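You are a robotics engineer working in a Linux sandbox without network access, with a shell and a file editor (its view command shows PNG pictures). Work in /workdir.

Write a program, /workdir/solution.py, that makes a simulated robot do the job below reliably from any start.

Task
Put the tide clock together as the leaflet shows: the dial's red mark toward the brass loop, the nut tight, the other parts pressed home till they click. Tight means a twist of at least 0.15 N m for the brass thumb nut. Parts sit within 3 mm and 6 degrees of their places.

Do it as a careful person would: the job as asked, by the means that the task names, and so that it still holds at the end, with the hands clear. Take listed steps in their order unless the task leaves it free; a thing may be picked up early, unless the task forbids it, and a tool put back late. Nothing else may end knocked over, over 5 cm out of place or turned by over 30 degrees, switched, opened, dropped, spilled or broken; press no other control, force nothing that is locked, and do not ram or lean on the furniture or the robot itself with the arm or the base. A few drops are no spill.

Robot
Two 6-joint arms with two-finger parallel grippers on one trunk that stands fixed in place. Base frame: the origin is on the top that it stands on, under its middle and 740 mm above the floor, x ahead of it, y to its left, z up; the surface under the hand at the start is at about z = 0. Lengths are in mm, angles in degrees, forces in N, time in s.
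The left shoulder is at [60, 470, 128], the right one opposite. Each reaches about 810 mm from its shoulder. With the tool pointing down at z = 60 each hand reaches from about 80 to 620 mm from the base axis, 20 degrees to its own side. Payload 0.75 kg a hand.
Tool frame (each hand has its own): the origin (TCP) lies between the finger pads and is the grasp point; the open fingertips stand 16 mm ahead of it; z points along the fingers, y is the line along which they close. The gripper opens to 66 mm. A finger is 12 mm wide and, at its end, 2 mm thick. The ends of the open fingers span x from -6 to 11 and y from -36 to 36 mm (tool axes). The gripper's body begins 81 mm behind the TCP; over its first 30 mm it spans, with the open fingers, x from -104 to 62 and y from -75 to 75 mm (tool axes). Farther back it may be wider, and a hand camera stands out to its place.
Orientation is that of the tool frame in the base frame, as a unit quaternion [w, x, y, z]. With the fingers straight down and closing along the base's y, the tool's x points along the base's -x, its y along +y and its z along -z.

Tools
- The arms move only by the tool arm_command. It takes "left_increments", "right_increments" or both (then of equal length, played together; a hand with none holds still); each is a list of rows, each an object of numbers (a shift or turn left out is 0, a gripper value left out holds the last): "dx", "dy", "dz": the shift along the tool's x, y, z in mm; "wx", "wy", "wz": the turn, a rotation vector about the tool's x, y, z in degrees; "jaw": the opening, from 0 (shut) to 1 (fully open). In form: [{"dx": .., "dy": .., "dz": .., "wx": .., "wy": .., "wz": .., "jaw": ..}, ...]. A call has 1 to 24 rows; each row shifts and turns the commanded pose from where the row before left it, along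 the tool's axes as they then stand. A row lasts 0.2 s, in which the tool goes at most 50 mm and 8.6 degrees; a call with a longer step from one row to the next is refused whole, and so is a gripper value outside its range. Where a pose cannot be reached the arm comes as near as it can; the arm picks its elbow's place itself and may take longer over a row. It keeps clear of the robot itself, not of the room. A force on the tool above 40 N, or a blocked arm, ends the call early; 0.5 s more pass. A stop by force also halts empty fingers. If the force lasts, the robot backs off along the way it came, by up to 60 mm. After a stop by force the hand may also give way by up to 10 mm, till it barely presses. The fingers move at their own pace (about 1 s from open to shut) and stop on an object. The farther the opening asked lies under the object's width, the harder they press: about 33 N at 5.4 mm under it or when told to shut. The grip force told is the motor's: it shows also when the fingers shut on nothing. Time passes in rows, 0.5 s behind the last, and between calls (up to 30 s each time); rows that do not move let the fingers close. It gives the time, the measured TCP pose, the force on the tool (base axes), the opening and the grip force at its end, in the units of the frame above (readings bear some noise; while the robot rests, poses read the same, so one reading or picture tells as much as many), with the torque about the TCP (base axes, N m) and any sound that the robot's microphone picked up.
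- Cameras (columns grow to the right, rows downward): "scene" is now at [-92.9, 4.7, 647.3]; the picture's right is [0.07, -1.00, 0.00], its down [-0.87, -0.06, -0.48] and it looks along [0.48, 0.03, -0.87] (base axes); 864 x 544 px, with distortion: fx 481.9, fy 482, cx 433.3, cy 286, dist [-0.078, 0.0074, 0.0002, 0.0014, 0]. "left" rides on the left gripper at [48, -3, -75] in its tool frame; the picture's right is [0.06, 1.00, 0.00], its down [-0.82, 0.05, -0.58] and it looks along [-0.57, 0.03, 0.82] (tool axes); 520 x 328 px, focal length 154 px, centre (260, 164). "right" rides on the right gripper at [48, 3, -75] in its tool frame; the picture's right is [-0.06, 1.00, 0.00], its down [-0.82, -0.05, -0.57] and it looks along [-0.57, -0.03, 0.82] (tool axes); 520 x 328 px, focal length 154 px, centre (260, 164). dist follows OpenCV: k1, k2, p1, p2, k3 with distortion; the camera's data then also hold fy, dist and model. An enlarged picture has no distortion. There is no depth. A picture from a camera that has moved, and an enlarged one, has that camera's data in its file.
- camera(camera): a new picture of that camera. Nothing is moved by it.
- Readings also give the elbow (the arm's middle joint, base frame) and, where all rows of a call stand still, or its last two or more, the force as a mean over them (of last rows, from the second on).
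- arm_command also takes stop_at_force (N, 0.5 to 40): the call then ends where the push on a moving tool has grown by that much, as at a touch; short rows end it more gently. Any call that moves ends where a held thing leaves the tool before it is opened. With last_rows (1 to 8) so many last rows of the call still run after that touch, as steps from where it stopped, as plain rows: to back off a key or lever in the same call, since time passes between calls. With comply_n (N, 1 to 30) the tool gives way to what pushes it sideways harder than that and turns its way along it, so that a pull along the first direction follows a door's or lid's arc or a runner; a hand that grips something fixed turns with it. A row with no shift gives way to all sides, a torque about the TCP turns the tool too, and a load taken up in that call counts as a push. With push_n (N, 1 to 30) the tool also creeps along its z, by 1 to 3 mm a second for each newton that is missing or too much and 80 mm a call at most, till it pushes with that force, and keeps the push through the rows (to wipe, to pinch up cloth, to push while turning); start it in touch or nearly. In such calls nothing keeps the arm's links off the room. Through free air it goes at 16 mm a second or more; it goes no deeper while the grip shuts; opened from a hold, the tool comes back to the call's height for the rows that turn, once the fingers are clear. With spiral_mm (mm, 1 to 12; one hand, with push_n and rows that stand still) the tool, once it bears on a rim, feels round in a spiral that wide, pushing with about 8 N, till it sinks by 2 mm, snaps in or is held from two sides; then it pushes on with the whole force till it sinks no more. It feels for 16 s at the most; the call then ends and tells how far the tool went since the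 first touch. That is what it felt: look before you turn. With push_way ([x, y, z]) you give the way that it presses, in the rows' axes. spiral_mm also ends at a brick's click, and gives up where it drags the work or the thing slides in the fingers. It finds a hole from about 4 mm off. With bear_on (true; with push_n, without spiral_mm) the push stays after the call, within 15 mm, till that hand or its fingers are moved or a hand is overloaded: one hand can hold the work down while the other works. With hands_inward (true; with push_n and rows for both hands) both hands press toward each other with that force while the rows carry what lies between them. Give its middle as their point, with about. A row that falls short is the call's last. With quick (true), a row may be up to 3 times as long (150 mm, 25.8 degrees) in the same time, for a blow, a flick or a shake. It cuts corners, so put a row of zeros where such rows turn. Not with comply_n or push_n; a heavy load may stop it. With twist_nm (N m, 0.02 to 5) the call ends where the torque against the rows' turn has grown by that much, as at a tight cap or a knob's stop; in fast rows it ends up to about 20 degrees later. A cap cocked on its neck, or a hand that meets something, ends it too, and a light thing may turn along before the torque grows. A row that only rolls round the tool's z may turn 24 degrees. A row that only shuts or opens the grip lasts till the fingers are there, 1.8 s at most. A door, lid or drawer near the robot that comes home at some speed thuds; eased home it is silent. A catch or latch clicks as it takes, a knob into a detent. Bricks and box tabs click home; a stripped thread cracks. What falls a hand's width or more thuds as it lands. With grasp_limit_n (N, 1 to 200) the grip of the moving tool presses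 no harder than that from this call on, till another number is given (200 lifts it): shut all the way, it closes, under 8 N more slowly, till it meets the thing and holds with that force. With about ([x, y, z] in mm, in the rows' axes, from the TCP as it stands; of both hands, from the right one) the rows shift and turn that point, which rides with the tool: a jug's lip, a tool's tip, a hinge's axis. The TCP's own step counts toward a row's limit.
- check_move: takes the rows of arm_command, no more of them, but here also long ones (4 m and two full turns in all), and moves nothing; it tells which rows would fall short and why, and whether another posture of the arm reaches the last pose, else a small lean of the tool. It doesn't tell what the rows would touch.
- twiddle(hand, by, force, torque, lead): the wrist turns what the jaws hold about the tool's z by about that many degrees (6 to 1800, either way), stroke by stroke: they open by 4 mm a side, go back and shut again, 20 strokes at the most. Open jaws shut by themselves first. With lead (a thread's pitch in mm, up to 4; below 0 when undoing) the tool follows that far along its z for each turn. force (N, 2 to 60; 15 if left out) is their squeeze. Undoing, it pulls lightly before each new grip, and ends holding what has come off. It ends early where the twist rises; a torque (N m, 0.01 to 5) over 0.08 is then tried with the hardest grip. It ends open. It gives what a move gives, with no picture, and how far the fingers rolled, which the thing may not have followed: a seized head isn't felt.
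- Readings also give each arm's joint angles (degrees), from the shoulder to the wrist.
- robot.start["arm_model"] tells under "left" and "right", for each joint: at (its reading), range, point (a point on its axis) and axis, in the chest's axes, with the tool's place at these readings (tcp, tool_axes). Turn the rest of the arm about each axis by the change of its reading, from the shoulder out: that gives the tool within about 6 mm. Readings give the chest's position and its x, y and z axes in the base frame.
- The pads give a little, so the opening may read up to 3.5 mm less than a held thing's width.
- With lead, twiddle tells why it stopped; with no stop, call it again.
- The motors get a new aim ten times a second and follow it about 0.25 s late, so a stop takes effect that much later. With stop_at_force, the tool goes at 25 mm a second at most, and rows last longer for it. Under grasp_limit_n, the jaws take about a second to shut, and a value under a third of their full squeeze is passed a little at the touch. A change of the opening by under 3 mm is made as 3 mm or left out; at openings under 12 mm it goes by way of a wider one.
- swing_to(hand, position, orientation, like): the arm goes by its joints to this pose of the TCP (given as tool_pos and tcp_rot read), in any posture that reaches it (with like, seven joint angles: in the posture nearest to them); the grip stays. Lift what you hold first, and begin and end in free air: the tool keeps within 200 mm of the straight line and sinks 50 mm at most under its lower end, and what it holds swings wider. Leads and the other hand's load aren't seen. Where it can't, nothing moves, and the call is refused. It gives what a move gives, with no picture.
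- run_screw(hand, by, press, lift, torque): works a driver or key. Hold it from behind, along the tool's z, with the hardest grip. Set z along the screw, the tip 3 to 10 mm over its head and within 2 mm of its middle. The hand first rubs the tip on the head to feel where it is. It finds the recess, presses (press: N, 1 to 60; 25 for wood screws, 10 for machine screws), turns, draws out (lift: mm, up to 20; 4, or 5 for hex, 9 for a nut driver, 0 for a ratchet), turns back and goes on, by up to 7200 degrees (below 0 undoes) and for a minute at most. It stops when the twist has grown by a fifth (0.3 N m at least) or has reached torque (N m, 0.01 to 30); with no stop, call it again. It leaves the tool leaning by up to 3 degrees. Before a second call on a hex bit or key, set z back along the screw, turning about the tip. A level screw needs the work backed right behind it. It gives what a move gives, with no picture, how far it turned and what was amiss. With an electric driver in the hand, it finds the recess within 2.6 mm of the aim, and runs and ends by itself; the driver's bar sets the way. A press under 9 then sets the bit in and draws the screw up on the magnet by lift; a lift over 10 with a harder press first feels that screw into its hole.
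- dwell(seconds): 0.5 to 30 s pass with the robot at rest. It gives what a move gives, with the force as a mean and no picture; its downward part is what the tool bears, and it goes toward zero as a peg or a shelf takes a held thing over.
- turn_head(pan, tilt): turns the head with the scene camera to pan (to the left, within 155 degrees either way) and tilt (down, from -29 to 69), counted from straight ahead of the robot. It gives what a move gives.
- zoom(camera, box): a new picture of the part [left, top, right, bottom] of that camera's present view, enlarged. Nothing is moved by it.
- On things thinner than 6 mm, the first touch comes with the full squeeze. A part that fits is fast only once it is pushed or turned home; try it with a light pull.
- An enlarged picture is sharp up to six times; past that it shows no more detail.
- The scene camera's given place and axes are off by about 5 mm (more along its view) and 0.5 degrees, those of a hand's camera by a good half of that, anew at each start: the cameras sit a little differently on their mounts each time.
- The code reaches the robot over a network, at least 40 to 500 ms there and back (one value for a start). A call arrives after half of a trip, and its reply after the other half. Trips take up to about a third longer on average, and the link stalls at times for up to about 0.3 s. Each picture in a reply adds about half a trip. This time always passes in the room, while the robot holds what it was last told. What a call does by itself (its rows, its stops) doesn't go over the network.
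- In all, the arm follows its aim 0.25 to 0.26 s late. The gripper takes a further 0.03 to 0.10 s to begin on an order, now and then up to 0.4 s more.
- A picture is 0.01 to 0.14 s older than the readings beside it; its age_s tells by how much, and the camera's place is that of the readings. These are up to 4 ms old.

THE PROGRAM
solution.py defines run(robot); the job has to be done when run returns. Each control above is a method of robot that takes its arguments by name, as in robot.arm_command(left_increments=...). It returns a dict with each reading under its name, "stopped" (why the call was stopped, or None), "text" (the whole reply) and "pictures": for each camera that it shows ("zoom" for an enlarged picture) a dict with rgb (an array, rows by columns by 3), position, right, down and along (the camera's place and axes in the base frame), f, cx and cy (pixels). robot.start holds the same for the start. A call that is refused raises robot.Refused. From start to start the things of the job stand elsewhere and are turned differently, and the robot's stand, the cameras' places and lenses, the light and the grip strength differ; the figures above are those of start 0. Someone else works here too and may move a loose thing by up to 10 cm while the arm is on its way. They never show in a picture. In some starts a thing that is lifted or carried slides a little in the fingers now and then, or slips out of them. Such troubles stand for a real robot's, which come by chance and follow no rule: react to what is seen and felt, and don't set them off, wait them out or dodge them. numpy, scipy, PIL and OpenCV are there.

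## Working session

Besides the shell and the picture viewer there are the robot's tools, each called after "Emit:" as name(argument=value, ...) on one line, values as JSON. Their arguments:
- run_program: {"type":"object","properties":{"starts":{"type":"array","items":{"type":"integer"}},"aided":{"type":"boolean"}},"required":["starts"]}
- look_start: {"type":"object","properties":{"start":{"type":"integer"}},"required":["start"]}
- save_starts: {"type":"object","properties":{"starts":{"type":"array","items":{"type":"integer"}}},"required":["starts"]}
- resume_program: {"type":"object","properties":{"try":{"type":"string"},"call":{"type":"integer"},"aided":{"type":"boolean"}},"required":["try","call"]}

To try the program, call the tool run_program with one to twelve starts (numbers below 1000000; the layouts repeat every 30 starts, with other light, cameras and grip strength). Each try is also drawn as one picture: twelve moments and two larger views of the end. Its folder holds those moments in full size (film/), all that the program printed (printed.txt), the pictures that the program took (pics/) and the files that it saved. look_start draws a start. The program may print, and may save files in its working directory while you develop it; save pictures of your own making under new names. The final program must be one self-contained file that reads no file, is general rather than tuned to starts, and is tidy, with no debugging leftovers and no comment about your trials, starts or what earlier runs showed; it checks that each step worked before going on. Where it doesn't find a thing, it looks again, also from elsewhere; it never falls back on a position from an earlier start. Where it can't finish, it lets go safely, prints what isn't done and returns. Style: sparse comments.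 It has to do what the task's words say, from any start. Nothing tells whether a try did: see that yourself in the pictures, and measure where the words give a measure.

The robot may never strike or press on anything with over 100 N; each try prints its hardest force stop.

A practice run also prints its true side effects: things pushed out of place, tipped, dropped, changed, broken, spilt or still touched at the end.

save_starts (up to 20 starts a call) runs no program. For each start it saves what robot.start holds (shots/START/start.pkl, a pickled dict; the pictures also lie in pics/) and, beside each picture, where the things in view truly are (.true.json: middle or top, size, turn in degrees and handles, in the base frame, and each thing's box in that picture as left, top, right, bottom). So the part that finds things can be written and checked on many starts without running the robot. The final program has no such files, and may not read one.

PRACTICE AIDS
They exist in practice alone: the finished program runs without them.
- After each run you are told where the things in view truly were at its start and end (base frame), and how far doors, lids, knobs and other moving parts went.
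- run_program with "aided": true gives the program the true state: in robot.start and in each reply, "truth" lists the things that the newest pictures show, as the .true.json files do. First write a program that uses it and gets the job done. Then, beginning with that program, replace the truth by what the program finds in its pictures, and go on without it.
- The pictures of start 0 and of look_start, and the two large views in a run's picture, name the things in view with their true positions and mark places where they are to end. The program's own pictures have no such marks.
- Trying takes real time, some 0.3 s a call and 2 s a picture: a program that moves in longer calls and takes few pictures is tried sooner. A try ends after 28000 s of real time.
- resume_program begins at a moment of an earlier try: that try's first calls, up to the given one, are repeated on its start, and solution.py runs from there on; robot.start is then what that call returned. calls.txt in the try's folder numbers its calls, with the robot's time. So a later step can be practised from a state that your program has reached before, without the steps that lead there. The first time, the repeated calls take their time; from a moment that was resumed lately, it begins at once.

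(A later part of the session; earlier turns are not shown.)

```bash
cd /workdir && cat src/f_arm.py src/g_eye.py
```

```text
# ---------------------------------------------------------------- arms

class Trouble(Exception):
    """A step did not work."""


class Link:
    """The robot's controls. Every reply brings the arms up to date, and its clicks are counted."""

    def __init__(self, robot):
        self.robot, self.start, self.arms, self.clicks = robot, robot.start, [], 0

    def __call__(self, control, **arguments):
        try:
            reply = getattr(self.robot, control)(**arguments)
        except self.robot.Refused as refusal:
            raise Trouble(f"{control} was refused: {refusal}")
        sounds = " ".join(line for line in reply["text"].split("\n") if line.startswith("heard"))
        self.clicks += "snap" in sounds or "click" in sounds
        for arm in self.arms:
            if arm.side + "_tool_pos" in reply:
                arm.read(reply)
        return reply


class Chain:
    """The kinematics of one arm."""
    JOINTS = [0, 1, 3, 4, 5, 6]

    def __init__(self, start, side):
        model, chest = start["arm_model"][side], np.array(start["chest position"])
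        self.at, self.range = (np.radians(np.array(model[k], float)[self.JOINTS]) for k in ("at", "range"))
        self.points = np.array(model["point"])[self.JOINTS] + chest
        self.axes = unit(np.array(model["axis"], float)[self.JOINTS])
        self.tool = frame(model["tcp"] + chest, Rotation.from_matrix(np.transpose(model["tool_axes"])).as_matrix())

    def forward(self, q):
        """The tool's pose and its nudge for a turn of each joint."""
        T, axes, points = np.eye(4), [], []
        for axis, point, angle in zip(self.axes, self.points, q - self.at):
            axes.append(T[:3, :3] @ axis)
            points.append(apply(T, point))
            R = rot(axis * angle)
            T = T @ frame(point - R @ point, R)
        T = T @ self.tool
        return T, np.hstack([np.cross(axes, T[:3, 3] - points), axes]).T

    def margin(self, q):
        return min((q - self.range[:, 0]).min(), (self.range[:, 1] - q).min())

    def inverse(self, goal, q):
        """The joint angles for goal that lie nearest to q, or None."""
        for _ in range(40):
            T, J = self.forward(q)
            step = np.linalg.lstsq(J, offset(goal, T), rcond=None)[0]
            q = q + step * min(1.0, 0.3 / max(np.abs(step).max(), 1e-9))
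            if np.abs(step).max() < 1e-6:
                return q
        return None


class Arm:
    """Knows where the tool truly is, and moves it with allowance for the joints' friction."""
    PLAY = np.radians([0.22, 0.63, 0.37, 0.2, 0.2, 0.35])
    FINE = np.radians([0.04, 0.11, 0.15, 0.11, 0.15, 0.11])
    THRIFT = np.array([1.2, 0.8, 3.5, 0.6, 1.0, 1.5]) / np.radians(1)
    STIFFNESS = np.array([3.0, 4.1, 4.1, 0.8, 1.3, 0.5]) * 1000 / np.radians(1)
    STRAY = spread(0.35, 0.3, 0.12, 0.1)
    SPAN = 598.0
    JAW = 66.0

    def __init__(self, link, belief, side):
        self.link, self.belief, self.side = link, belief, side
        self.chain = Chain(link.start, side)
        self.shoulder = frame(self.chain.points[1])
        self.sense = np.sign(self.chain.axes[5] @ self.chain.tool[:3, 2])
        # Errors of the joints' zeros, of the shoulder's pose, and what strays with the posture.
        self.errors, self.slot = np.zeros(18), belief.enrol(self, 18)
        belief.loosen(self.slot, np.r_[np.radians([0.8, 0.6, 0.6, 2.5, 2, 2.5]), spread(5, 2, 0.3, 0.01), self.STRAY])
        self.q, self.lag = self.chain.at, np.zeros(6)
        self.read(link.start)
        self.aim = self.q
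        link.arms.append(self)

    def correct(self, d):
        self.errors += d

    def stand(self):
        return nudged(self.shoulder, self.errors[6:12]) @ inv(self.shoulder)

    def jacobian(self, origin):
        J, T = np.zeros((6, len(self.belief.P))), self.T
        Jq = self.chain.forward(self.q + self.errors[:6])[1]
        tool = about(T[:3, 3], origin)
        J[:, self.slot] = np.hstack([tool @ Jq, about(self.shoulder[:3, 3], origin), tool])
        return J

    @property
    def T(self):
        return nudged(self.stand() @ self.chain.forward(self.q + self.errors[:6])[0], self.errors[12:])

    @property
    def twist(self):
        """How far the last joint has rolled the tool about its z."""
        return self.sense * np.degrees(self.q[5])

    @property
    def roll_torque(self):
        return -self.torque @ self.told[:3, 2]

    def hover(self, p, twist=0.0):
        """The pose at p with the fingers straight down and that twist."""
        way = np.subtract(p, self.shoulder[:3, 3])
        return down(p, np.degrees(np.arctan2(way[1], way[0])) - twist)

    def span(self, T):
        return np.linalg.norm(apply(T, (0, 0, -200)) - self.shoulder[:3, 3])

    def within_reach(self, T):
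        """T, drawn toward the shoulder as far as need be."""
        way = unit((self.shoulder[:3, 3] - T[:3, 3]) * (1, 1, 0))
        poses = (frame(T[:3, 3] + d * way, T[:3, :3]) for d in range(0, 400, 4))
        return next((pose for pose in poses if self.joints(pose) is not None), T)

    def hulls(self):
        """Clouds of points round the gripper's body and the links."""
        cube = np.array([(x, y, z) for x in SIDES for y in SIDES for z in SIDES])
        wrist, shoulder = apply(self.T, (0, 0, -200)), self.shoulder[:3, 3]
        body = apply(self.T, cube * (83, 75, 35) + (-21, 0, -110))
        return [body] + [np.vstack([a + 36 * cube, b + 36 * cube])
                         for a, b in ((body.mean(0), wrist), (wrist, self.elbow), (self.elbow, shoulder))]

    def joints(self, goal):
        """The readings at which the tool is truly at goal, or None if it can't get there."""
        goal = inv(self.stand()) @ nudged(goal, -self.errors[12:])
        if self.span(goal) > self.SPAN:
            return None
        wrist = apply(goal, (0, 0, -200)) - self.shoulder[:3, 3]
        q = np.array([self.chain.axes[0, 2] * np.arctan2(wrist[1], wrist[0]), 0.3, 1.3, 0, np.pi - 1.6, 0])
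        T, J = self.chain.forward(q)
        q[5] = offset(goal, T)[3:] @ J[3:, 5]
        q = self.chain.inverse(goal, q)
        if q is None:
            return None
        q = wrap(q - self.errors[:6], 2 * np.pi)
        return q if self.chain.margin(q) > np.radians(2) else None

    def read(self, reply):
        w, x, y, z = reply[self.side + "_tcp_rot"]
        self.told = frame(reply[self.side + "_tool_pos"], Rotation.from_quat([x, y, z, w]).as_matrix())
        self.opening = reply[self.side + "_grip_width"]
        self.force, self.torque = np.array(reply[self.side + "_force"]), np.array(reply[self.side + "_ft_torque"])
        self.elbow = np.array(reply[self.side + "_elbow"])
        self.follow(self.told, np.radians(reply[self.side + "_joint angles"])[Chain.JOINTS])

    def follow(self, told, guess):
        q = self.chain.inverse(told, guess)
        q = guess if q is None else q
        keep = np.exp(-np.linalg.norm(q - self.q) / 0.6)
        self.errors[12:] *= keep
        self.belief.loosen(slice(self.slot.stop - 6, self.slot.stop), self.STRAY * np.sqrt(1 - keep ** 2), keep)
        self.q = q

    def send(self, rows):
        for i in range(0, len(rows), 24):
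            stopped = self.link("arm_command", **{self.side + "_increments": rows[i:i + 24]})["stopped"]
            if stopped:
                self.aim = self.q
                raise Trouble(stopped)

    def rows(self, path):
        """Rows along a list of commanded poses, rounded as the robot rounds them."""
        T, rows = self.chain.forward(self.aim)[0], []
        for goal in path:
            step = inv(T) @ goal
            shift, turn = np.round(step[:3, 3], 1), np.round(np.degrees(rotvec(step[:3, :3])), 2)
            rows.append(row(*shift, *turn))
            T = T @ frame(shift, rot(np.radians(turn)))
        return rows, T

    def path(self, start, wish, pace):
        """Poses from the joint angles start on, in an arc round the shoulder."""
        hub = self.shoulder[:3, 3]
        a, b = (self.chain.forward(q)[0][:3, 3] - hub for q in (start, start + wish))
        turn = np.degrees(np.abs(wish[[1, 2, 4]].sum()) + np.abs(wish[[0, 3, 5]]).sum())
        n = int(np.ceil(max(1.2 * np.linalg.norm(b - a) / pace, turn / 8, 1)))
        ends = np.array([(np.hypot(*p[:2]), np.arctan2(p[1], p[0]), p[2]) for p in (a, b)])
        poses = []
        for s in np.linspace(0, 1, n + 1):
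            r, angle, z = (1 - s) * ends[0] + s * ends[1]
            poses.append(frame(hub + (r * np.cos(angle), r * np.sin(angle), z), self.chain.forward(start + s * wish)[0][:3, :3]))
        return poses

    def glide(self, wish, pace=35.0, load=0.0):
        """Turns the joints by wish, first through their dead bands; load is a push downward on top of that."""
        before = self.q
        start = self.q - self.lag + self.PLAY * np.tanh(wish / self.FINE)
        start -= self.chain.forward(self.q)[1][2] * load / self.STIFFNESS
        path = self.path(start, wish, pace)
        rows, end = self.rows(path)
        self.aim = start + wish + np.linalg.lstsq(self.chain.forward(start + wish)[1], offset(end, path[-1]), rcond=None)[0]
        self.send(rows + [row()])
        if not load and self.force[2] < 4:
            way = np.sign(wish) * ((self.q - before) * np.sign(wish) > np.radians(0.08)) * (np.abs(wish) > self.FINE)
            off = self.q - self.aim
            self.lag += 0.8 * (np.where(way, off + way * self.PLAY, np.clip(self.lag, off - self.PLAY, off + self.PLAY)) - self.lag)

    def go(self, goal, pace=35.0):
        q = self.joints(goal)
        if q is None:
            raise Trouble(f"the {self.side} arm can't reach its goal")
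        self.glide(q - self.q, pace)

    def jaws(self, opening):
        self.send([dict(jaw=float(np.clip(opening / self.JAW, 0, 1)))])

    def roll(self, angle):
        """Turns the tool about its z alone."""
        n = int(np.ceil(abs(angle) / 24)) or 1
        each = round(angle / n, 2)
        self.aim = self.aim + np.radians(n * each) * self.sense * np.eye(6)[5]
        self.send([row(wz=each)] * n)

    def step(self, goal, tip=np.eye(4), load=0.0):
        """One small move that brings tip, a pose that rides on the tool, toward goal."""
        here = self.T @ tip
        miss = offset(goal, here)
        far = np.linalg.norm(miss[3:]) > np.radians(1.5) or np.linalg.norm(miss[:3]) > 5
        scale = spread(0.5, 1.0, 0.5 if far else 1.5, 0.5)
        A = about(self.T[:3, 3], here[:3, 3]) @ self.chain.forward(self.q)[1] / scale[:, None]
        thrift = np.diag((self.THRIFT * (0.2 if far else 1)) ** 2)
        self.glide(np.linalg.solve(A.T @ A + thrift, A.T @ (miss / scale)), 10.0, load)

    def settle(self, goal, tip=np.eye(4), within=0.5, height=1.2):
        for n in range(16):
            miss = offset(goal, self.T @ tip)
            if np.hypot(*miss[:2]) < within + 0.03 * n and abs(miss[2]) < height and np.linalg.norm(miss[3:]) < np.radians(1.5):
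                return True
            self.step(goal, tip)
        return False


def row(dx=0.0, dy=0.0, dz=0.0, wx=0.0, wy=0.0, wz=0.0):
    return dict(dx=float(dx), dy=float(dy), dz=float(dz), wx=float(wx), wy=float(wy), wz=float(wz))


class Head:
    """The scene camera's place as it is told."""

    def __init__(self, belief, T):
        self.belief, self.T = belief, T

    def jacobian(self, origin):
        return np.zeros((6, len(self.belief.P)))


class Eye(Body):
    """A camera, on the head or on an arm."""

    def __init__(self, link, belief, name, arm=None):
        self.link, self.name, self.arm = link, name, arm
        self.whole = View(link.start["pictures"][name])
        if arm:
            super().__init__(belief, inv(arm.told) @ self.whole.T, spread(2.5, 3.5, 0.3, 0.3), arm)
        else:
            super().__init__(belief, frame(), spread(5, 6, 0.6, 0.6), Head(belief, self.whole.T))

    def picture(self):
        pic = self.link("camera", camera=self.name)["pictures"][self.name]
        if not self.arm:
            self.parent.T = camera_pose(pic)
        return View(pic, self.T)

    def zoom(self, P, margin):
        """An enlarged picture of the points P, or None if they are out of sight."""
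        self.whole.T = self.T
        P = P[apply(inv(self.T), P)[:, 2] > 25]
        if not len(P):
            return None
        uv, size = self.whole.project(P), np.array([self.whole.w, self.whole.h])
        pad = margin * self.whole.scale(P.mean(0))
        lo, hi = np.maximum(uv.min(0) - pad, 0), np.minimum(uv.max(0) + pad, size)
        if (hi - lo).min() < 4:
            return None
        half = size / 2 * np.clip(((hi - lo) / size).max(), 1 / 6, 1)
        middle = np.clip((lo + hi) / 2, half, size - half)
        box = [float(v) for v in (*(middle - half), *(middle + half))]
        pic = self.link("zoom", camera=self.name, box=box)["pictures"]["zoom"]
        return View(pic, self.T)

    def find_fingers(self):
        """Learns from the open fingers where the camera truly sits on the hand."""
        arm, shape = self.arm, finger_shape(self.arm.opening)
        view = self.zoom(apply(arm.T, [(0, -36, 16), (0, 36, 16), (14, 0, -15), (-12, 0, -15)]), 10)
        found = fit(view, shape, arm.T, arm.T, self.belief.doubt(arm, self), radii=(6, 4, 3, 2, 1.4, 1, 0.6))
        if found.support > 0.6:
            self.belief.learn(arm, self, found)
        return found.support > 0.6


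# ---------------------------------------------------------------- the parts

TIP = np.array([3.0, 0, 15.8])


def pointing(p, yaw, lean=0.0):
    """The tool with its fingertips at p; lean tips the wrist toward the tool's +x."""
    return down(np.add(p, Z * 5 * abs(np.sin(np.radians(lean)))), yaw) @ frame(R=rot(-Y * np.radians(lean))) @ frame(-TIP)


class Part(Body):
    """A part of the clock.

    rings: how it shows on the Map, at the height level; mark: the kind of edge that tells it from other things;
    width and pinches: across the fingers, and where their tips hold it; gap: how much wider they open to let go;
    period: the turn that maps it onto itself (0 if round); seat: its place in the case;
    gates: heights over the seat, each just above where it could catch; rest: where it lies before it is made fast.
    """
    foot, gap, carry, twist, period, mark, clicks = 0.0, 12.0, 72.0, 0.0, 360, ANY, True
    yaws, leans = (0, 180), (0, 10, -10, 18, -18)

    def __init__(self, belief):
        super().__init__(belief, frame(), spread(1, 1, 1, 1))
        self.known = self.fast = False

    def lay(self, T, xy, yaw):
        """Takes the part to lie on the table at about T."""
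        self.put(frame((*T[:2, 3], self.foot), yaw=yaw_of(T)), spread(xy, 0.15, 0.05, yaw if self.period else 0.01))
        self.known = True

    def points(self):
        return apply(self.T, self.shape.samples(np.array([9.0, 9, 500]))[0])

    def hull(self):
        a = np.linspace(0, 2 * np.pi, 16, endpoint=False)
        return apply(self.T, [(self.radius * np.cos(t), self.radius * np.sin(t), z - self.foot)
                              for t in a for z in (0, self.height)])

    def aloft(self, T):
        return raised(T, max(self.carry + self.foot - T[2, 3], 0))

    def grips(self):
        """The ways to hold it: a cost, and the tool's pose in the part's frame."""
        return [((lean / 12) ** 2 + self.hiding(yaw), frame(yaw=yaw) @ pointing(pinch, 0, lean))
                for yaw in self.yaws for pinch in self.pinches for lean in self.leans]

    def hiding(self, yaw):
        return 0.0

    def turns(self):
        """The turns of the part that are as good as one another on its seat."""
        return [frame(yaw=yaw) for yaw in range(0, 360, self.period or 20)]


class Case(Part):
    name, shape, mark = "case", case_shape(), GOLD
    rings, level = [("warm", 0, 80, 1), ("warm", 105, 125, -1)], 22
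    radius, height = 115, 41


class Cell(Part):
    name, shape, mark = "cell", cell_shape(), GOLD
    rings, level = [("blue", 0, 9, 0.8), ("warm", 8, 26, 0.06), ("blue", 27, 36, -0.4)], 8
    radius, height, foot, width, pinches, gap = 27, 14, 7.0, 13.6, [(0, 0, -4)], 6
    seat, gates, rest, top = (0, 50.5, 19.6), (13,), 6.5, 6.8

    def turns(self):
        """Rolled a little, so that the hand leans away from the case's wall."""
        return [frame(R=rot(X * np.radians(angle))) for angle in (10, 18)]


class Movement(Part):
    name, shape, mark, period, yaws = "movement", movement_shape(), GOLD, 90, (0, 90, 180, 270)
    rings, level = [("dark", 8, 25, 1), ("dark", 46, 56, -1), ("warm", 0, 30, 0.03)], 10
    radius, height, width, pinches = 38, 47, 53.5, [(0, 0, 5)]
    seat, gates, rest, top = (0, 0, 11.4), (9,), 0.8, 17


class Pointer(Part):
    """A part that is held by a round hub, best with its mark in sight between the fingers."""
    yaws = (50, 70, 90, 110, 130, 230, 250, 270, 290, 310)

    def hiding(self, yaw):
        return (wrap(yaw - 90, 180) / 25) ** 2


class Dial(Pointer):
    name, shape, mark, clicks = "dial", dial_shape(), RED, False
    rings, level = [("blue", 20, 66, 0.3), ("warm", 0, 10, 0.7), ("blue", 80, 95, -0.5)], 8
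    radius, height, width, pinches = 73, 12, 23.7, [(0, 0, 5)]
    seat, gates, rest = (0, 0, 28.8), (32, 22.5), 0


class Nut(Part):
    name, shape, clicks, period, yaws, leans = "nut", nut_shape(), False, 0, range(0, 360, 20), (0,)
    rings, level = [("brass", 0, 13, 0.5), ("odd", 0, 16, 0.6), ("odd", 23, 30, -1), ("blue", 0, 25, -0.15)], 5
    radius, height, width, pinches = 14, 8, 27, [(-2, 0, 1.5)]
    seat, gates, rest, pitch, twist = (0, 0, 41.1), (19, 10), 7.4, 1.25, -150


class Hand(Pointer):
    name, shape, mark = "hand", hand_shape(), RED
    rings, level = [("red", 0, 8, 1), ("red", 10, 40, 0.04), ("red", 14, 22, -0.8)], 6
    radius, height, width, pinches = 59, 12, 14.9, [(0, 0, 3)]
    seat, gates, rest, top = (0, 0, 50.3), (10,), 1, 11.4


class Rim(Part):
    name, shape, mark, period, yaws = "rim", rim_shape(), BLUE, 0, range(0, 360, 20)
    rings, level = [("blue", 76, 86, 1), ("blue", 30, 62, -0.6)], 10
    radius, height, width, pinches, gap, carry = 86, 18, 12, [(0, 80, 7), (0, -80, 7)], 8, 84
    seat, gates, rest, top = (0, 0, 36), (8,), 1, 18
```

```bash
cd /workdir && cat src/h_bench.py dbg.py
```

```text
# ---------------------------------------------------------------- looking

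class Bench:
    """The robot and the kit, and what is known of where everything is."""
    PARK = {"left": (260, 360, 280), "right": (200, -300, 280)}
    PANS, TILT = (8, 36, -20), 62

    def __init__(self, robot):
        self.link, self.belief = Link(robot), Belief()
        self.arms = self.left, self.right = [Arm(self.link, self.belief, side) for side in ("left", "right")]
        for arm in self.arms:
            arm.eye, arm.gauged = Eye(self.link, self.belief, arm.side, arm), False
        self.scene, self.pan, self.table = Eye(self.link, self.belief, "scene"), None, None
        self.parts = [kind(self.belief) for kind in (Case, Cell, Movement, Dial, Nut, Hand, Rim)]
        self.case, self.cell, self.movement, self.dial, self.nut, self.hand, self.rim = self.parts

    def held(self, arm):
        return next((part for part in self.parts if part.parent is arm), None)

    def rise(self, arm, z=95.0):
        if arm.T[2, 3] < z - 10:
            arm.go(arm.within_reach(raised(arm.T, z - arm.T[2, 3])))

    def fly(self, arm, goal):
        """Goes over the things on the table to goal, or as near to it as the arm reaches."""
        self.rise(arm)
        arm.go(arm.within_reach(goal))

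    def park(self, *arms):
        for arm in arms:
            if not self.held(arm) and np.linalg.norm(arm.T[:3, 3] - self.PARK[arm.side]) > 40:
                self.rise(arm, 120)
                arm.go(down(self.PARK[arm.side], 0))
                if arm.opening < arm.JAW - 3:
                    arm.jaws(arm.JAW)

    def masked(self, eye, view):
        for arm in self.arms:
            if view and eye.arm in (None, arm):
                opening = self.held(arm).width if self.held(arm) else arm.opening
                for hull in [apply(arm.T, P) for P in finger_hulls(opening)] + ([] if eye.arm else arm.hulls()):
                    view.blank(hull)
        return view

    def others(self, part):
        return [(other.shape, other.T) for other in self.parts if other is not part and other.known]

    def measure(self, eye, view, part):
        """Fits a part in a view, searching as widely as its pose is in doubt."""
        view.T = eye.T
        cov, others, starts = self.belief.doubt(part, eye), self.others(part), [part.T]
        size, way = np.linalg.eigh(cov[3:, 3:])
        for k, most in ((2, 4), (1, 2)):
            n = min(most, int(np.sqrt(size[k]) * part.radius))
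            nudge = cov[:, 3:] @ way[:, k] / np.sqrt(size[k]) * 2.5 / (n + 0.5)
            starts = [nudged(T, i * nudge) for T in starts for i in range(-n, n + 1)]
        reach = 3 * np.sqrt(cov[0, 0] + cov[1, 1])
        T = search(view, part.shape, starts, max(reach, 2.5), others) if reach > 2.5 or len(starts) > 1 else part.T
        return fit(view, part.shape, T, part.T, cov, others)

    def match(self, eye, view, part):
        """Learns a part's pose from a view; gives the fit, or None if the part isn't there."""
        found = self.measure(eye, view, part)
        if found.support < 0.5 or len(found.met) < 20 or self.belief.surprise(part, eye, found) > 40:
            return None
        self.belief.learn(part, eye, found)
        return found

    def look(self, eye, part, *also):
        """Looks at a part, and at others in the same picture."""
        margin = 6 + 2 * np.sqrt(np.trace(self.belief.doubt(part, eye)[:3, :3]))
        view = self.masked(eye, eye.zoom(part.hull(), margin))
        found = view and self.match(eye, view, part)
        for other in also if found else ():
            self.match(eye, view, other)
        return found

    def find(self, eye, part, *also):
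        """Like look, but allows that the part has been pushed a little."""
        found = self.look(eye, part, *also)
        if not found:
            before = self.belief.P.copy()
            part.shake(spread(5, 3, 4, 6) if part.parent else spread(6, 0, 0, 6))
            found = self.look(eye, part, *also)
            if not found:
                self.belief.P = before
        return found

    def turn_head(self, pan):
        if pan != self.pan:
            self.link("turn_head", pan=pan, tilt=self.TILT)
            self.pan = pan
        self.table = Map(self.masked(self.scene, self.scene.picture()))

    def survey(self, eye, table, part):
        """Looks for a part all over the table."""
        part.known, best = False, (0.6, None)
        taken = [other.points() for other in self.parts if other.known and not other.parent]
        step = 150 / part.radius
        for xy in table.candidates(part.rings, taken):
            part.lay(frame(table.point(xy, part.level)), 10, 1)
            reach = 12 + 2 * np.sqrt(np.trace(self.belief.doubt(part, eye)[:2, :2])) / 2
            view = self.masked(eye, eye.zoom(part.hull(), reach))
            if view:
                starts = [part.T @ frame(yaw=yaw) for yaw in np.arange(0, part.period or 1, step)]
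                part.lay(search(view, part.shape, starts, reach, self.others(part)), 3, step)
                found = self.measure(eye, view, part)
                quality = min(found.support, 0.25 + found.share(part.mark))
                if quality > best[0]:
                    best = (quality, found.T)
            if best[0] > 0.8:
                break
        if best[1] is not None:
            part.lay(best[1], 10, 2)
        part.known = best[1] is not None and bool(self.look(eye, part))
        return part.known

    def viewpoints(self):
        """One view of the table after another, first from the head and then from the hands."""
        for pan in self.PANS:
            self.turn_head(pan)
            yield self.scene, self.table
        self.turn_head(self.PANS[0])
        for arm, places in zip(self.arms, ([(170, 130), (310, 230), (330, 430)], [(170, -130), (300, -130)])):
            for xy in places if not any(map(self.held, self.arms)) else ():
                self.fly(arm, arm.hover((*xy, 170)))
                yield arm.eye, Map(self.masked(arm.eye, arm.eye.picture()))
            self.park(arm)

    def locate(self, part):
        if part.known and self.find(self.scene, part):
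            return
        if not any(self.survey(eye, table, part) for eye, table in self.viewpoints()):
            raise Trouble(f"the {part.name} can't be found")
        self.park(*self.arms)

    def gauge(self, arm, part):
        """Learns an arm's errors by looking at one thing in several postures."""
        arm.gauged = True
        centre = part.T[:3, 3] * (1, 1, 0)
        way = (arm.shoulder[:3, 3] - centre) * (1, 1, 0)
        near = max(np.linalg.norm(way) - 520, 0)
        for twist, back, z in ((-30, 35, 130), (70, 30, 110), (-130, 15, 105)):
            self.fly(arm, arm.hover(centre + unit(way) * max(back, near) + Z * z, twist))
            if not self.find(arm.eye, part):
                arm.gauged = False
                raise Trouble(f"the {part.name} isn't where it was")
import pickle,time
np.set_printoptions(precision=2,suppress=True,linewidth=200)
NAMES=dict(case='tide clock case',dial='tide dial',cell='clock cell',movement='clock movement',nut='brass thumb nut',hand='red clock hand',rim='blue clock rim')
def true_pose(things,name):
    t=[t for t in things or [] if t['name']==NAMES[name]]
    if not t: return None
    t=t[0]; T=frame((t['centre'][0],t['centre'][1],t['foot_top_z'][0]),yaw=t['yaw'])
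    return T@frame((0,{'case':-15,'hand':-19}.get(name,0),0))
def six(d): return '[%s | %s]'%(' '.join('%.1f'%v for v in d[:3]),' '.join('%.1f'%v for v in np.degrees(d[3:])))
class D: count=0; n=0; truth=None; t=0; job=None; draw=True
def _measure(self,eye,view,part,_m=Bench.measure):
    found=_m(self,eye,view,part); D.count+=1
    chi=self.belief.surprise(part,eye,found) if len(found.met) else 0
    good=found.support>=.5 and chi<=40 and len(found.met)>=20
    tr=[t for t in D.truth or [] if t['name']==NAMES[part.name]]
    print('    look',D.count,eye.name,part.name,'sup %.2f mark %.2f n %d chi %.0f'%(found.support,found.share(part.mark),len(found.met),chi),six(offset(found.T,part.T)),'at',np.round(found.T[:3,3],1),'%.1f'%yaw_of(found.T),'' if good else 'BAD',
          *(['TRUE',np.round(true_pose(tr,part.name)[:3,3]),tr[0]['yaw'],tr[0]['tilt']] if tr else []))
    if D.draw:
        im=view.rgb.astype(np.uint8).copy(); im[view.mask>0]=im[view.mask>0]*.8+[0,40,40]
        P,uv,n,k=view.outline(part.shape,found.T,self.others(part))
        if len(P):
            d,w=view.edges(uv,n,k,max(2,0.6*view.scale(found.T[:3,3])))
            for p,dd,ww in zip(uv,d,w): cv2.circle(im,(int(round(p[0]*16)),int(round(p[1]*16))),18,(0,255,0) if ww>.15 and abs(dd)<1.5 else (255,0,255),-1,cv2.LINE_AA,4)
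        cv2.putText(im,'%d %s %.2f'%(D.count,part.name,found.support),(4,16),0,.55,(255,255,0) if good else (255,0,0),2)
        cv2.imwrite('L%03d.jpg'%D.count,im[...,::-1],[cv2.IMWRITE_JPEG_QUALITY,80])
    return found
Bench.measure=_measure
KNOWN=('stops so far','time_s','left_','right_','chest','head pan','left joints','right joints')
def extra(r): return ' / '.join(l for l in r['text'].split('\n') if l and not l.startswith(KNOWN))
def _call(self,control,_c=Link.__call__,**kw):
    o=_c(self,control,**kw); D.n+=1; D.t=o.get('time_s',D.t)
    if control in('zoom','camera'): D.truth=o.get('truth')
    elif extra(o): print('    >>',D.n,control,extra(o)[:300])
    return o
Link.__call__=_call
def trace(cls,*names):
    for name in names:
        def f(self,*a,_f=getattr(cls,name),_n=name,**k):
            print('  ##',_n,*[getattr(x,'name',getattr(x,'side','')) for x in a],'call',D.n,'t %.0f'%D.t)
            return _f(self,*a,**k)
        setattr(cls,name,f)
trace(Bench,'survey','gauge','locate')
SKIP=('link','belief','chain','whole','shape')
def save(J,tag):
    objs=J.belief.members+[J.scene.parent]; nm={id(m):i for i,m in enumerate(objs)}
    st=[{k:(('ref',nm[id(v)]) if id(v) in nm else v) for k,v in m.__dict__.items() if k not in SKIP} for m in objs]
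    pickle.dump((J.link.start,J.belief.P,st,D.n,J.pan,J.link.clicks),open('ck_%s.pkl'%tag,'wb')); print('CHECKPOINT',tag,'call',D.n)
def restore(robot,path,cls):
    start,P,st,D.n,pan,clicks=pickle.load(open(path,'rb'))
    class R:
        Refused=robot.Refused
        def __getattr__(s,k): return getattr(robot,k)
    r=R(); r.start=start; J=cls(r); J.belief.P=P; J.pan=pan; J.link.clicks=clicks; objs=J.belief.members+[J.scene.parent]
    for m,d in zip(objs,st):
        for k,v in d.items(): setattr(m,k,objs[v[1]] if isinstance(v,tuple) and v[:1]==('ref',) else v)
    return J
trace(Job,'pick','set_down','insert','press','release','withdraw','screw','tighten','take_nut','fasten_nut','bring','approach')
def _install(self,part,_f=Job.install):
    D.job=self; print('=====',part.name); save(self,part.name); _f(self,part); print('  DONE',part.name,'miss',np.array(self.miss(part)),'call',D.n,'t %.0f'%D.t,'real %.0f'%(time.time()-T0))
Job.install=_install; T0=time.time()
def _plan(self,part,start,targets,clear,_f=Planner.plan):
    p=_f(self,part,start,targets,clear)
    print('    plan',part.name,np.round(start[:2,3]),'->',np.round(targets[0][:2,3]),'cost %.1f'%p.cost,*([p.arm.side,'lean %.0f'%(180-tilt_of(p.grip)),'twists',[round(p.arm.sense*np.degrees(p.arm.joints(T@p.grip)[5])) for T in (start,raised(p.target,clear))],'span %.0f'%p.arm.span(raised(p.target,clear)@p.grip)] if p.arm else []))
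    return p
Planner.plan=_plan
def _step(self,goal,tip=np.eye(4),load=0.0,_f=Arm.step):
    _f(self,goal,tip,load); print('      step',D.n,self.side[0],six(offset(self.T@tip,goal)),'z %.1f'%(self.T@tip)[2,3],'F',self.force,*(['load',load] if load else []))
Arm.step=_step
def _roll(self,a,_f=Arm.roll):
    _f(self,a); print('      roll',D.n,'%.0f twist %.0f tq %.3f'%(a,self.twist,self.roll_torque),'F',self.force,'z %.1f w %.1f'%(self.T[2,3],self.opening))
Arm.roll=_roll
def _grasp(self,arm,part,T,_f=Job.grasp):
    try: _f(self,arm,part,T)
    finally: print('    grasp',part.name,arm.opening,six(offset(arm.T,T)))
Job.grasp=_grasp
def _regard(self,arm,part,_f=Job.regard):
    b=part.local; _f(self,arm,part); print('    held',six(offset(part.local,b)),'w',arm.opening)
Job.regard=_regard
```

```bash
cd /workdir && cat src/i_job.py
```

```text
# ---------------------------------------------------------------- planning

Miss = namedtuple("Miss", "aside height tilt yaw")
Plan = namedtuple("Plan", "cost arm grip target")


class Planner(Bench):
    """Chooses arms, grips and places to put things down."""
    BODY = [(x, y, -81) for x in (-104, -21, 62) for y in (-75, 0, 75)]
    MAST = (-20, 0)

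    def seat(self, part):
        T = self.case.T @ frame(part.seat)
        if part in (self.dial, self.nut, self.hand):
            T[:2, 3] = self.movement.T[:2, 3]
        return T

    def miss(self, part):
        T = inv(self.seat(part)) @ part.T
        tilt = np.degrees(np.arcsin(abs(T[2, 0]))) if part is self.cell else tilt_of(T)
        yaw = wrap(np.degrees(np.arctan2(T[1, 0], T[0, 0])), part.period) if part.period else 0.0
        return Miss(np.hypot(*T[:2, 3]), T[2, 3], tilt, yaw)

    def placed(self, part):
        """Whether a part lies on its seat, or is ready to be made fast there."""
        miss = self.miss(part)
        return part.known and miss.aside < 2.5 and abs(miss.height) < part.rest + 2 and miss.tilt < 5 and abs(miss.yaw) < 3.5

    def effort(self, arm, T, twist=0.0):
        """How awkward a pose is: twisted, stretched, or close to the robot's own parts."""
        q = arm.joints(T)
        if q is None:
            return np.inf
        roll, body = arm.sense * np.degrees(q[5]), apply(T, self.BODY)[:, :2]
        crowd = [max(room - np.linalg.norm(body - xy, axis=1).min(), 0) / 10
                 for xy, room in ((arm.shoulder[:2, 3], 90), (self.MAST, 60))]
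        return ((roll - twist) / 120) ** 2 + (roll / 160) ** 8 + (max(arm.span(T) - 560, 0) / 20) ** 2 + np.square(crowd).sum()

    def plan(self, part, start, targets, clear):
        """The best way to take a part from start to one of the targets, coming in at the height clear over it."""
        room, best = self.table.room(part.points()), Plan(np.inf, None, None, None)
        for arm in self.arms:
            known = {}
            for cost, G in part.grips():
                T = start @ G
                tips = apply(T, [(0, side * (part.width / 2 + 14), 10) for side in SIDES])
                cost += self.effort(arm, raised(T, 25)) + (np.maximum(16 - room[tuple(self.table.cells(tips).T)], 0) ** 2).sum() / 16
                if cost > best.cost or arm.joints(T) is None:
                    continue
                for target in targets:
                    goal = raised(target, clear) @ G
                    key = tuple(np.round(goal, 2).flat)
                    if key not in known:
                        known[key] = self.effort(arm, goal, part.twist)
                    swing = np.hypot(*G[:2, 3]) * wrap(yaw_of(target) - yaw_of(start)) / 4000
                    best = min(best, Plan(cost + known[key] + swing ** 2, arm, G, target), key=lambda plan: plan.cost)
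        return best

    def plan_to_seat(self, part, start):
        return self.plan(part, start, [self.seat(part) @ turn for turn in part.turns()], part.gates[0] + 6)

    def spots(self, part):
        """Free places on the table, those that suit both arms first, each with the part's possible poses."""
        xy, spots = self.table.xy, []
        far = np.max([np.linalg.norm(xy - arm.shoulder[:2, 3], axis=-1) for arm in self.arms], axis=0)
        far[(self.table.room(part.points()) < part.radius + 18) | (np.abs(xy[..., 0] - 250) > 110)] = np.inf
        while len(spots) < 6 and np.isfinite(far.min()):
            at = xy[np.unravel_index(np.argmin(far), far.shape)]
            spots.append([frame((*at, part.foot), yaw=yaw_of(part.T) + yaw) for yaw in range(0, 360, 20)])
            far[np.linalg.norm(xy - at, axis=-1) < 50] = np.inf
        return spots

    def plan_relay(self, part, limit):
        """A first leg after which the part gets to its seat at a cost under limit, or None."""
        best = None
        for targets in self.spots(part):
            first = self.plan(part, part.T, targets, 20)
            if first.cost < limit:
                total = first.cost + self.plan_to_seat(part, first.target).cost
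                if total < limit:
                    best, limit = first, total
            if limit < 5:
                break
        return best


# ---------------------------------------------------------------- the job

class Job(Planner):
    WAIT = {"left": (230, 400, 115), "right": (200, -280, 115)}
    WOUND = 160.0
    TIGHT = 0.24

    def grasp(self, arm, part, T):
        """Shuts the fingers on a part at the tool pose T."""
        arm.settle(T, within=0.6)
        arm.jaws(0)
        if abs(arm.opening - part.width + 1) > 3.5:
            arm.jaws(part.width + part.gap)
            raise Trouble(f"the fingers missed the {part.name}")
        local = inv(arm.T) @ part.T
        if part is not self.rim:
            local[1, 3] = 0
        part.put(local, spread(0.6, 0.6, 1, 1 if part.period else 0.01), arm)

    def regard(self, arm, part):
        """Finds how a held part lies in the fingers now."""
        if arm.opening < part.width - 6:
            raise Trouble(f"the {part.name} has slipped out")
        droop = 3.5 if part is self.rim else 0.5
        for shift, turn in ((0.4, 1.0), (3.0, 8.0)):
            part.shake(np.r_[shift, 0.15, shift, np.radians([droop, turn, turn / 3])], (0, 0, 10))
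            if self.look(arm.eye, part):
                return
        raise Trouble(f"the {part.name} can't be made out in the fingers")

    def pick(self, arm, part, G):
        self.park(*[other for other in self.arms if other is not arm])
        if not arm.gauged:
            self.gauge(arm, self.case if arm is self.left else self.rim)
        self.fly(arm, part.aloft(part.T) @ G)
        for height, pace in ((22, 25), (5, 10)):
            if not self.find(arm.eye, part):
                raise Trouble(f"the {part.name} isn't where it was")
            if height > 5:
                arm.jaws(part.width + (part.gap if part.parent else 16))
            arm.go(raised(part.T @ G, height), pace)
        arm.step(raised(part.T @ G, 2))
        lift = part.gates[0] + 4 if part.parent else 25
        self.grasp(arm, part, part.T @ G)
        arm.go(raised(arm.T, lift), 10)
        self.regard(arm, part)

    def carry(self, arm, part, target):
        """Takes a held part to a height over target, keeping away from what stands behind the case."""
        self.fly(arm, part.aloft(part.T) @ inv(part.local))
        beyond = part.T[0, 3] - self.case.T[0, 3]
        if beyond > 20:
            self.fly(arm, frame(-X * beyond) @ arm.T)
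        self.fly(arm, part.aloft(target) @ inv(part.local))

    def lower(self, arm, goal, tip=np.eye(4), floor=-2.0):
        """Steps tip down over goal until it meets something or is at floor; gives its height."""
        stuck, clicks, height = 0, self.link.clicks, offset(arm.T @ tip, goal)[2]
        for _ in range(40):
            if stuck == 2 or height < floor + 0.8 or self.link.clicks > clicks:
                break
            arm.step(raised(goal, max(height - 2.5, floor)), tip)
            before, height = height, offset(arm.T @ tip, goal)[2]
            stuck = stuck + 1 if arm.force[2] > 3.5 and before - height < 0.5 else 0
        return height

    def set_down(self, arm, part, target):
        self.carry(arm, part, target)
        self.regard(arm, part)
        arm.go(raised(target, 7) @ inv(part.local), 15)
        self.lower(arm, target, part.local, -1.0)
        T = part.T
        arm.jaws(part.width + part.gap)
        part.lay(T, 1.5, 2)
        arm.go(raised(arm.T, 20), 8)

    def sight(self, arm):
        """Finds the case from over it."""
        part = self.held(arm)
        self.case.shake(spread(0.3, 0, 0, 0.3))
        inside = [other for other in (self.movement, self.dial) if other.parent is self.case]
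        if part is not self.dial and self.find(arm.eye, self.case, *inside[-1:]):
            return True
        return self.find(self.scene, self.case, *[part] if part is self.dial else [])

    def approach(self, arm, part):
        """Brings a held part over the case, wherever that is by now; gives the turn in which it will go on."""
        for _ in range(3):
            costs = [self.effort(arm, raised(self.seat(part) @ turn, part.gates[0] + 2) @ inv(part.local), part.twist)
                     + (np.hypot(*part.local[:2, 3]) * wrap(yaw_of(self.seat(part) @ turn) - yaw_of(part.T)) / 4000) ** 2
                     for turn in part.turns()]
            if not np.isfinite(min(costs)):
                break
            turn = part.turns()[np.argmin(costs)]
            self.carry(arm, part, self.seat(part) @ turn)
            if self.sight(arm):
                return turn
            self.fly(arm, arm.hover(self.WAIT[arm.side], arm.twist))
            self.locate(self.case)
        raise Trouble(f"the {part.name} can't be brought over the case as it is held")

    def insert(self, arm, part):
        """Sets a held part on its seat, feeling round a little if it catches."""
        turn = self.approach(arm, part)
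        self.regard(arm, part)
        arm.go(arm.within_reach(raised(self.seat(part) @ turn, part.gates[0] + 5) @ inv(part.local)), 20)
        gates = part.gates
        for k in range(8):
            if not self.sight(arm):
                raise Trouble("the case isn't where it was")
            self.regard(arm, part)
            aside = 0.45 * k ** 0.5 * (k > 1) * np.array([np.cos(2.4 * k), np.sin(2.4 * k), 0])
            goal = frame(aside) @ self.seat(part) @ turn
            for gate, floor in zip(gates, gates[1:] + (-2,)):
                arm.settle(raised(goal, gate), part.local)
                height = self.lower(arm, goal, part.local, floor)
                if height > max(floor, part.rest) + 1.4:
                    break
            else:
                return
            gates = (height + 2.5,) + tuple(gate for gate in part.gates if gate < height - 2)
            arm.glide(np.zeros(6))
            arm.step(raised(part.T, 2.5), part.local)
        raise Trouble(f"the {part.name} doesn't go onto its seat")

    def push(self, arms, loads, depth):
        """Bears down harder and harder until something clicks or the hands have sunk by depth."""
        clicks, starts = self.link.clicks, [arm.T for arm in arms]
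        for load, (arm, start) in product(loads, zip(arms, starts)):
            sunk = start[2, 3] - arm.T[2, 3]
            if self.link.clicks > clicks or sunk > depth:
                break
            arm.step(raised(start, -sunk - 0.7), load=load)
        for arm in arms:
            arm.glide(np.zeros(6))

    def release(self, arm, part):
        """Lets go of a part on the case."""
        local = inv(self.case.T) @ part.T
        arm.jaws(part.width + part.gap)
        self.case.shake(spread(1.2, 0, 0, 1))
        part.put(local, spread(1, 1, 1.5, 1.5 if part.period else 0.01), self.case)

    def withdraw(self, arm, part):
        """Lifts the empty hand off the case and looks at the part that it has left there."""
        arm.go(arm.within_reach(raised(arm.T, 15)), 5)
        self.rise(arm, 100)
        arm.jaws(arm.JAW)
        if self.find(arm.eye, self.case):
            part.known = bool(self.find(arm.eye, part))

    def press(self, part):
        """Presses a placed part home with the fingertips; the rim needs a hand on either side."""
        top = part.T[:3, 3] + Z * part.top
        if part is self.rim:
            ways = [unit((arm.shoulder[:3, 3] - top) * (1, 1, 0)) for arm in self.arms]
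            way = unit(ways[0] - ways[1])
            hands = [(arm, pointing(top + 75 * out, np.degrees(np.arctan2(-out[1], -out[0])), 28))
                     for arm, out in ((self.right, -way), (self.left, way))]
        else:
            hands = [min(((arm, pointing(top, yaw_of(self.case.T) + yaw, lean)) for arm in self.arms
                          for yaw in range(0, 360, 90) for lean in part.leans),
                         key=lambda hand: self.effort(hand[0], raised(hand[1], 30)) + (180 - tilt_of(hand[1])) / 10)]
        for arm, T in hands:
            if not arm.gauged:
                self.gauge(arm, self.case)
                self.park(arm)
        for arm, T in hands:
            before = part.T
            self.fly(arm, raised(T, 45))
            if not self.find(arm.eye, self.case, part):
                raise Trouble("the case isn't where it was")
            T[:3, 3] += (part.T - before)[:3, 3]
            arm.jaws(26 if part is self.movement else 0)
            arm.go(raised(T, 9), 10)
            arm.settle(raised(T, 3.5), within=0.7)
        for height, (arm, T) in product((1.5, 0, -1), hands):
            arm.step(raised(T, height))
        arms = [arm for arm, _ in hands]
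        self.push(arms, np.arange(5, 22, 3) if part is self.rim else np.arange(6, 31, 4), part.rest + 3)
        part.shake(spread(0.3, part.rest, 1, 0.5))
        for arm in arms:
            arm.go(arm.within_reach(raised(arm.T, 20)), 8)
        self.park(*arms[:-1])
        self.withdraw(arms[-1], part)

    def take_nut(self, arm):
        """Winds the open hand back and grips the nut on the spindle; gives the torque of the bare wrist."""
        arm.roll(-self.WOUND - 10 - arm.twist)
        idle = []
        for _ in range(3 if self.miss(self.nut).height < 1.3 else 1):
            arm.roll(4)
            idle.append(arm.roll_torque)
        if not (self.sight(arm) and self.find(arm.eye, self.nut)):
            raise Trouble("the nut isn't where it was")
        self.grasp(arm, self.nut, arm.hover(self.nut.T[:3, 3] + Z * (TIP[2] - 4), arm.twist) @ frame(-0.7 * X))
        return np.mean(idle)

    def leave_nut(self, arm, height, doubt):
        arm.glide(np.zeros(6))
        self.release(arm, self.nut)
        self.nut.put(inv(self.case.T) @ raised(self.seat(self.nut), height), spread(0.3, doubt, 0.2, 0.01), self.case)
        self.dial.shake(spread(0.1, 0, 0, 1))

    def screw(self, arm):
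        """Runs the held nut down, stroke by stroke, until it is just short of the dial."""
        nut = self.nut
        for _ in range(14):
            height = self.miss(nut).height
            angle = np.clip((height - 0.45) / nut.pitch * 360, 0, self.WOUND - arm.twist)
            if np.hypot(*nut.local[:2, 3]) > 2.2 or tilt_of(arm.T) < 176:
                angle = 0
            elif height > nut.rest - 0.8:
                arm.step(frame(self.seat(nut)[:3, 3] + Z * (height - 0.5), yaw=yaw_of(nut.T)), nut.local, 4)
            arm.roll(angle)
            height -= angle / 360 * nut.pitch
            self.leave_nut(arm, height, 0.6)
            if height < 0.8:
                return
            self.take_nut(arm)
        raise Trouble("the nut doesn't go down")

    def tighten(self, arm, idle):
        """Turns the held nut in small steps, bearing on it so that the case stands still."""
        arm.glide(np.zeros(6), load=8)
        peak, rising, top = 0.0, 0.0, arm.T[2, 3]
        while arm.twist < self.WOUND and peak < self.TIGHT and rising < 40 and top - arm.T[2, 3] < 2.2:
            step = 4 if peak > 0.09 else 10
            arm.roll(step)
            peak, rising = max(peak, arm.roll_torque - idle), rising + step * (peak > 0.12)
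            self.nut.fast = peak > self.TIGHT - 0.03
        self.leave_nut(arm, 0.0, 0.6)

    def fasten_nut(self):
        over = self.nut.T[:3, 3] + Z * 45
        arm = min(self.arms, key=lambda arm: self.effort(arm, arm.hover(over)))
        if not arm.gauged:
            self.gauge(arm, self.case)
        self.fly(arm, arm.hover(over + Z * 8, -self.WOUND))
        if not (self.sight(arm) and self.find(arm.eye, self.nut)):
            raise Trouble("the nut isn't where it was")
        arm.jaws(self.nut.width + self.nut.gap)
        arm.go(arm.hover(self.nut.T[:3, 3] + Z * (TIP[2] + 2), -self.WOUND), 10)
        idle = self.take_nut(arm)
        if self.miss(self.nut).height > 1.0:
            self.screw(arm)
        else:
            self.tighten(arm, idle)
        self.withdraw(arm, self.nut)

    def bring(self, part):
        """Takes a part to its seat, or to where the other arm can take it there."""
        plan = self.plan_to_seat(part, part.T)
        relay = self.plan_relay(part, plan.cost - 6) if plan.cost > 9 else None
        if not (relay or plan.arm):
            raise Trouble(f"the {part.name} is out of reach")
        _, arm, G, target = relay or plan
        self.pick(arm, part, G)
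        if relay:
            return self.set_down(arm, part, target)
        clicks = self.link.clicks
        self.insert(arm, part)
        if part is self.nut:
            self.screw(arm)
        else:
            if part.clicks and part is not self.rim and self.link.clicks == clicks:
                self.push([arm], (5, 10, 14, 18, 21), self.miss(part).height + 1.5)
            else:
                arm.glide(np.zeros(6))
            self.release(arm, part)
        self.withdraw(arm, part)

    def recover(self):
        """Frees the hands after a step that went wrong."""
        for arm in self.arms:
            part = self.held(arm)
            if part and arm.opening < part.width - 6:
                part.put(part.T, spread(1, 1, 1, 1))
                part.known = False
            elif part and self.placed(part):
                self.release(arm, part)
            elif part:
                self.rise(arm, 110)
                self.turn_head(self.pan)
                targets = [target for spot in self.spots(part) for target in spot]
                self.set_down(arm, part, min(targets, key=lambda T: self.effort(arm, raised(T, 20) @ inv(part.local))))

    def install(self, part):
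        """Looks at how things stand and does the next thing, until the part is fast in its place."""
        clicks = self.link.clicks
        for _ in range(10):
            try:
                self.recover()
                self.park(*self.arms)
                self.turn_head(self.pan)
                self.locate(self.case)
                if not (self.placed(part) and part.parent is self.case):
                    self.locate(part)
                    clicks = self.link.clicks
                    self.bring(part)
                elif part.fast or part is self.dial or part.clicks and self.link.clicks > clicks:
                    part.fast = True
                    return
                elif part is self.nut:
                    self.fasten_nut()
                else:
                    self.press(part)
            except Trouble as trouble:
                print(f"{part.name}: {trouble}")
        raise Trouble(f"the {part.name} could not be fitted")

    def prepare(self):
        self.park(*self.arms)
        for arm in self.arms:
            arm.eye.find_fingers()
        self.turn_head(self.PANS[0])
        for part in (self.case, self.dial, self.rim, self.movement, self.cell, self.hand, self.nut):
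            self.survey(self.scene, self.table, part)

    def assemble(self):
        for part in self.parts[1:]:
            if not part.fast:
                self.install(part)
            if part is self.dial:
                self.case.shape = case_shape(bare=False)


def run(robot):
    job = Job(robot)
    try:
        job.prepare()
        job.assemble()
    except Trouble as trouble:
        print("Not done:", trouble)
```

```bash
cd /workdir && cat src/h_job.py; cat build.py; cat off.py; cat mont.py; ls runs/027_start3 | head -50
```

```text
# ---------------------------------------------------------------- the job

TIP = 15.8


class Job:
    def __init__(self, robot):
        self.robot, self.belief = robot, Belief()
        self.left, self.right = (Arm(robot, self.belief, side) for side in ("left", "right"))
        for arm in (self.left, self.right):
            arm.eye = Eye(robot, self.belief, arm.side, arm)
        self.scene = Eye(robot, self.belief, "scene")
        self.case = Part(self.belief, "case", case_shape(), 115, 41, 10.6, (0, 79.7, 18), 360)
        self.cell = Part(self.belief, "cell", cell_shape(), 27, 14, 13.6, (0, 0, -4), 360, (0, 50.5, 19.6), 15, 7)
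        self.movement = Part(self.belief, "movement", movement_shape(), 38, 47, 53.5, (0, 0, 5), 90, (0, 0, 11.4), 7)
        self.dial = Part(self.belief, "dial", dial_shape(), 73, 12, 23.7, (0, 0, 5), 360, (0, 0, 28.4), 30)
        self.nut = Part(self.belief, "nut", nut_shape(), 14, 8, 27, (0, 0, 1.5), 0, (0, 0, 40.4), 18)
        self.hand = Part(self.belief, "hand", hand_shape(), 59, 12, 14.9, (0, 0, 3), 360, (0, 0, 49), 9)
        self.rim = Part(self.belief, "rim", rim_shape(), 86, 18, 12, (0, 80, 7), 0, (0, 0, 35.5), 6)
        self.parts = [self.case, self.cell, self.movement, self.dial, self.nut, self.hand, self.rim]

    def picture(self, eye, parts, margin=6.0):
        view = eye.zoom(np.vstack([p.hull() for p in parts]), margin)
        if view:
            for arm in (self.left, self.right):
                held = [p.width for p in self.parts if p.parent is arm]
                if eye.arm in (None, arm):
                    for hull in finger_hulls(max([arm.opening] + held)):
                        view.blank(apply(arm.T, hull))
        return view

    def measure(self, eye, view, part, reach=0.0):
        """Fits a part in a view, up to reach from where it is expected."""
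        view.T = eye.T
        cov = self.belief.doubt(part, eye)
        others = [(p.shape, p.T) for p in self.parts if p is not part and p.known]
        doubt = 3 * np.sqrt(cov[0, 0] + cov[1, 1])
        T = part.T
        if max(reach, doubt) > 2.5:
            turn = np.degrees(np.sqrt(cov[5, 5]))
            T = search(view, part.shape, T, max(reach, doubt), np.arange(-2, 3) * turn if part.period and turn > 1 else [0], others)[0]
        return fit(view, part.shape, T, part.T, cov, others, (3, 2, 1.4, 1, 0.6))

    def look(self, eye, *parts):
        view = self.picture(eye, parts, 6 + 2 * np.sqrt(np.trace(self.belief.doubt(parts[0], eye)[:3, :3])))
        seen = []
        for part in parts:
            found = self.measure(eye, view, part) if view else Fit(part.T)
            good = found.support > 0.5 and self.belief.surprise(part, eye, found) < 40
            self.note(eye, view, part, found, good)
            if good:
                self.belief.learn(part, eye, found)
            seen.append(good)
        return all(seen)
import sys,glob
s=''.join(open(f).read() for f in sorted(glob.glob('/workdir/src/*.py')))
for f in sys.argv[1:]: s+='\n\n'+open(f).read()
open('/workdir/solution.py','w').write(s); compile(s,'s','exec')
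import glob,json,pickle
from dv import sheet
for f in sorted(glob.glob('/workdir/src/*.py')): exec(open(f).read())
exec(open('/workdir/dbg.py').read())
def shot(s):
    st=pickle.load(open(f'/workdir/shots/{s}/start.pkl','rb')); t=json.load(open(f'/workdir/shots/{s}/pics/000_scene.true.json'))
    return st,(t if isinstance(t,list) else t['things'])
import sys
from PIL import Image
def mont(files, out, cols, w=None):
    ims=[Image.open(f).convert('RGB') for f in files]
    W,H=ims[0].size
    if w: H=int(H*w/W); W=w
    rows=(len(ims)+cols-1)//cols
    o=Image.new('RGB',(W*cols,H*rows))
    for i,im in enumerate(ims):
        s=min(W/im.size[0],H/im.size[1])
        o.paste(im.resize((int(im.size[0]*s),int(im.size[1]*s)),Image.LANCZOS),((i%cols)*W,(i//cols)*H))
    o.save(out)
if __name__=='__main__':
    mont(sys.argv[4:], sys.argv[1], int(sys.argv[2]), int(sys.argv[3]))
L001.jpg
L002.jpg
L003.jpg
L004.jpg
L005.jpg
L006.jpg
L007.jpg
L008.jpg
L009.jpg
L010.jpg
L011.jpg
L012.jpg
L013.jpg
L014.jpg
L015.jpg
L016.jpg
L017.jpg
L018.jpg
L019.jpg
L020.jpg
L021.jpg
L022.jpg
L023.jpg
L024.jpg
L025.jpg
L026.jpg
L027.jpg
L028.jpg
L029.jpg
L030.jpg
L031.jpg
L032.jpg
L033.jpg
L034.jpg
L035.jpg
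L036.jpg
L037.jpg
L038.jpg
L039.jpg
L040.jpg
L041.jpg
L042.jpg
L043.jpg
L044.jpg
L045.jpg
L046.jpg
L047.jpg
L048.jpg
L049.jpg
L050.jpg
```

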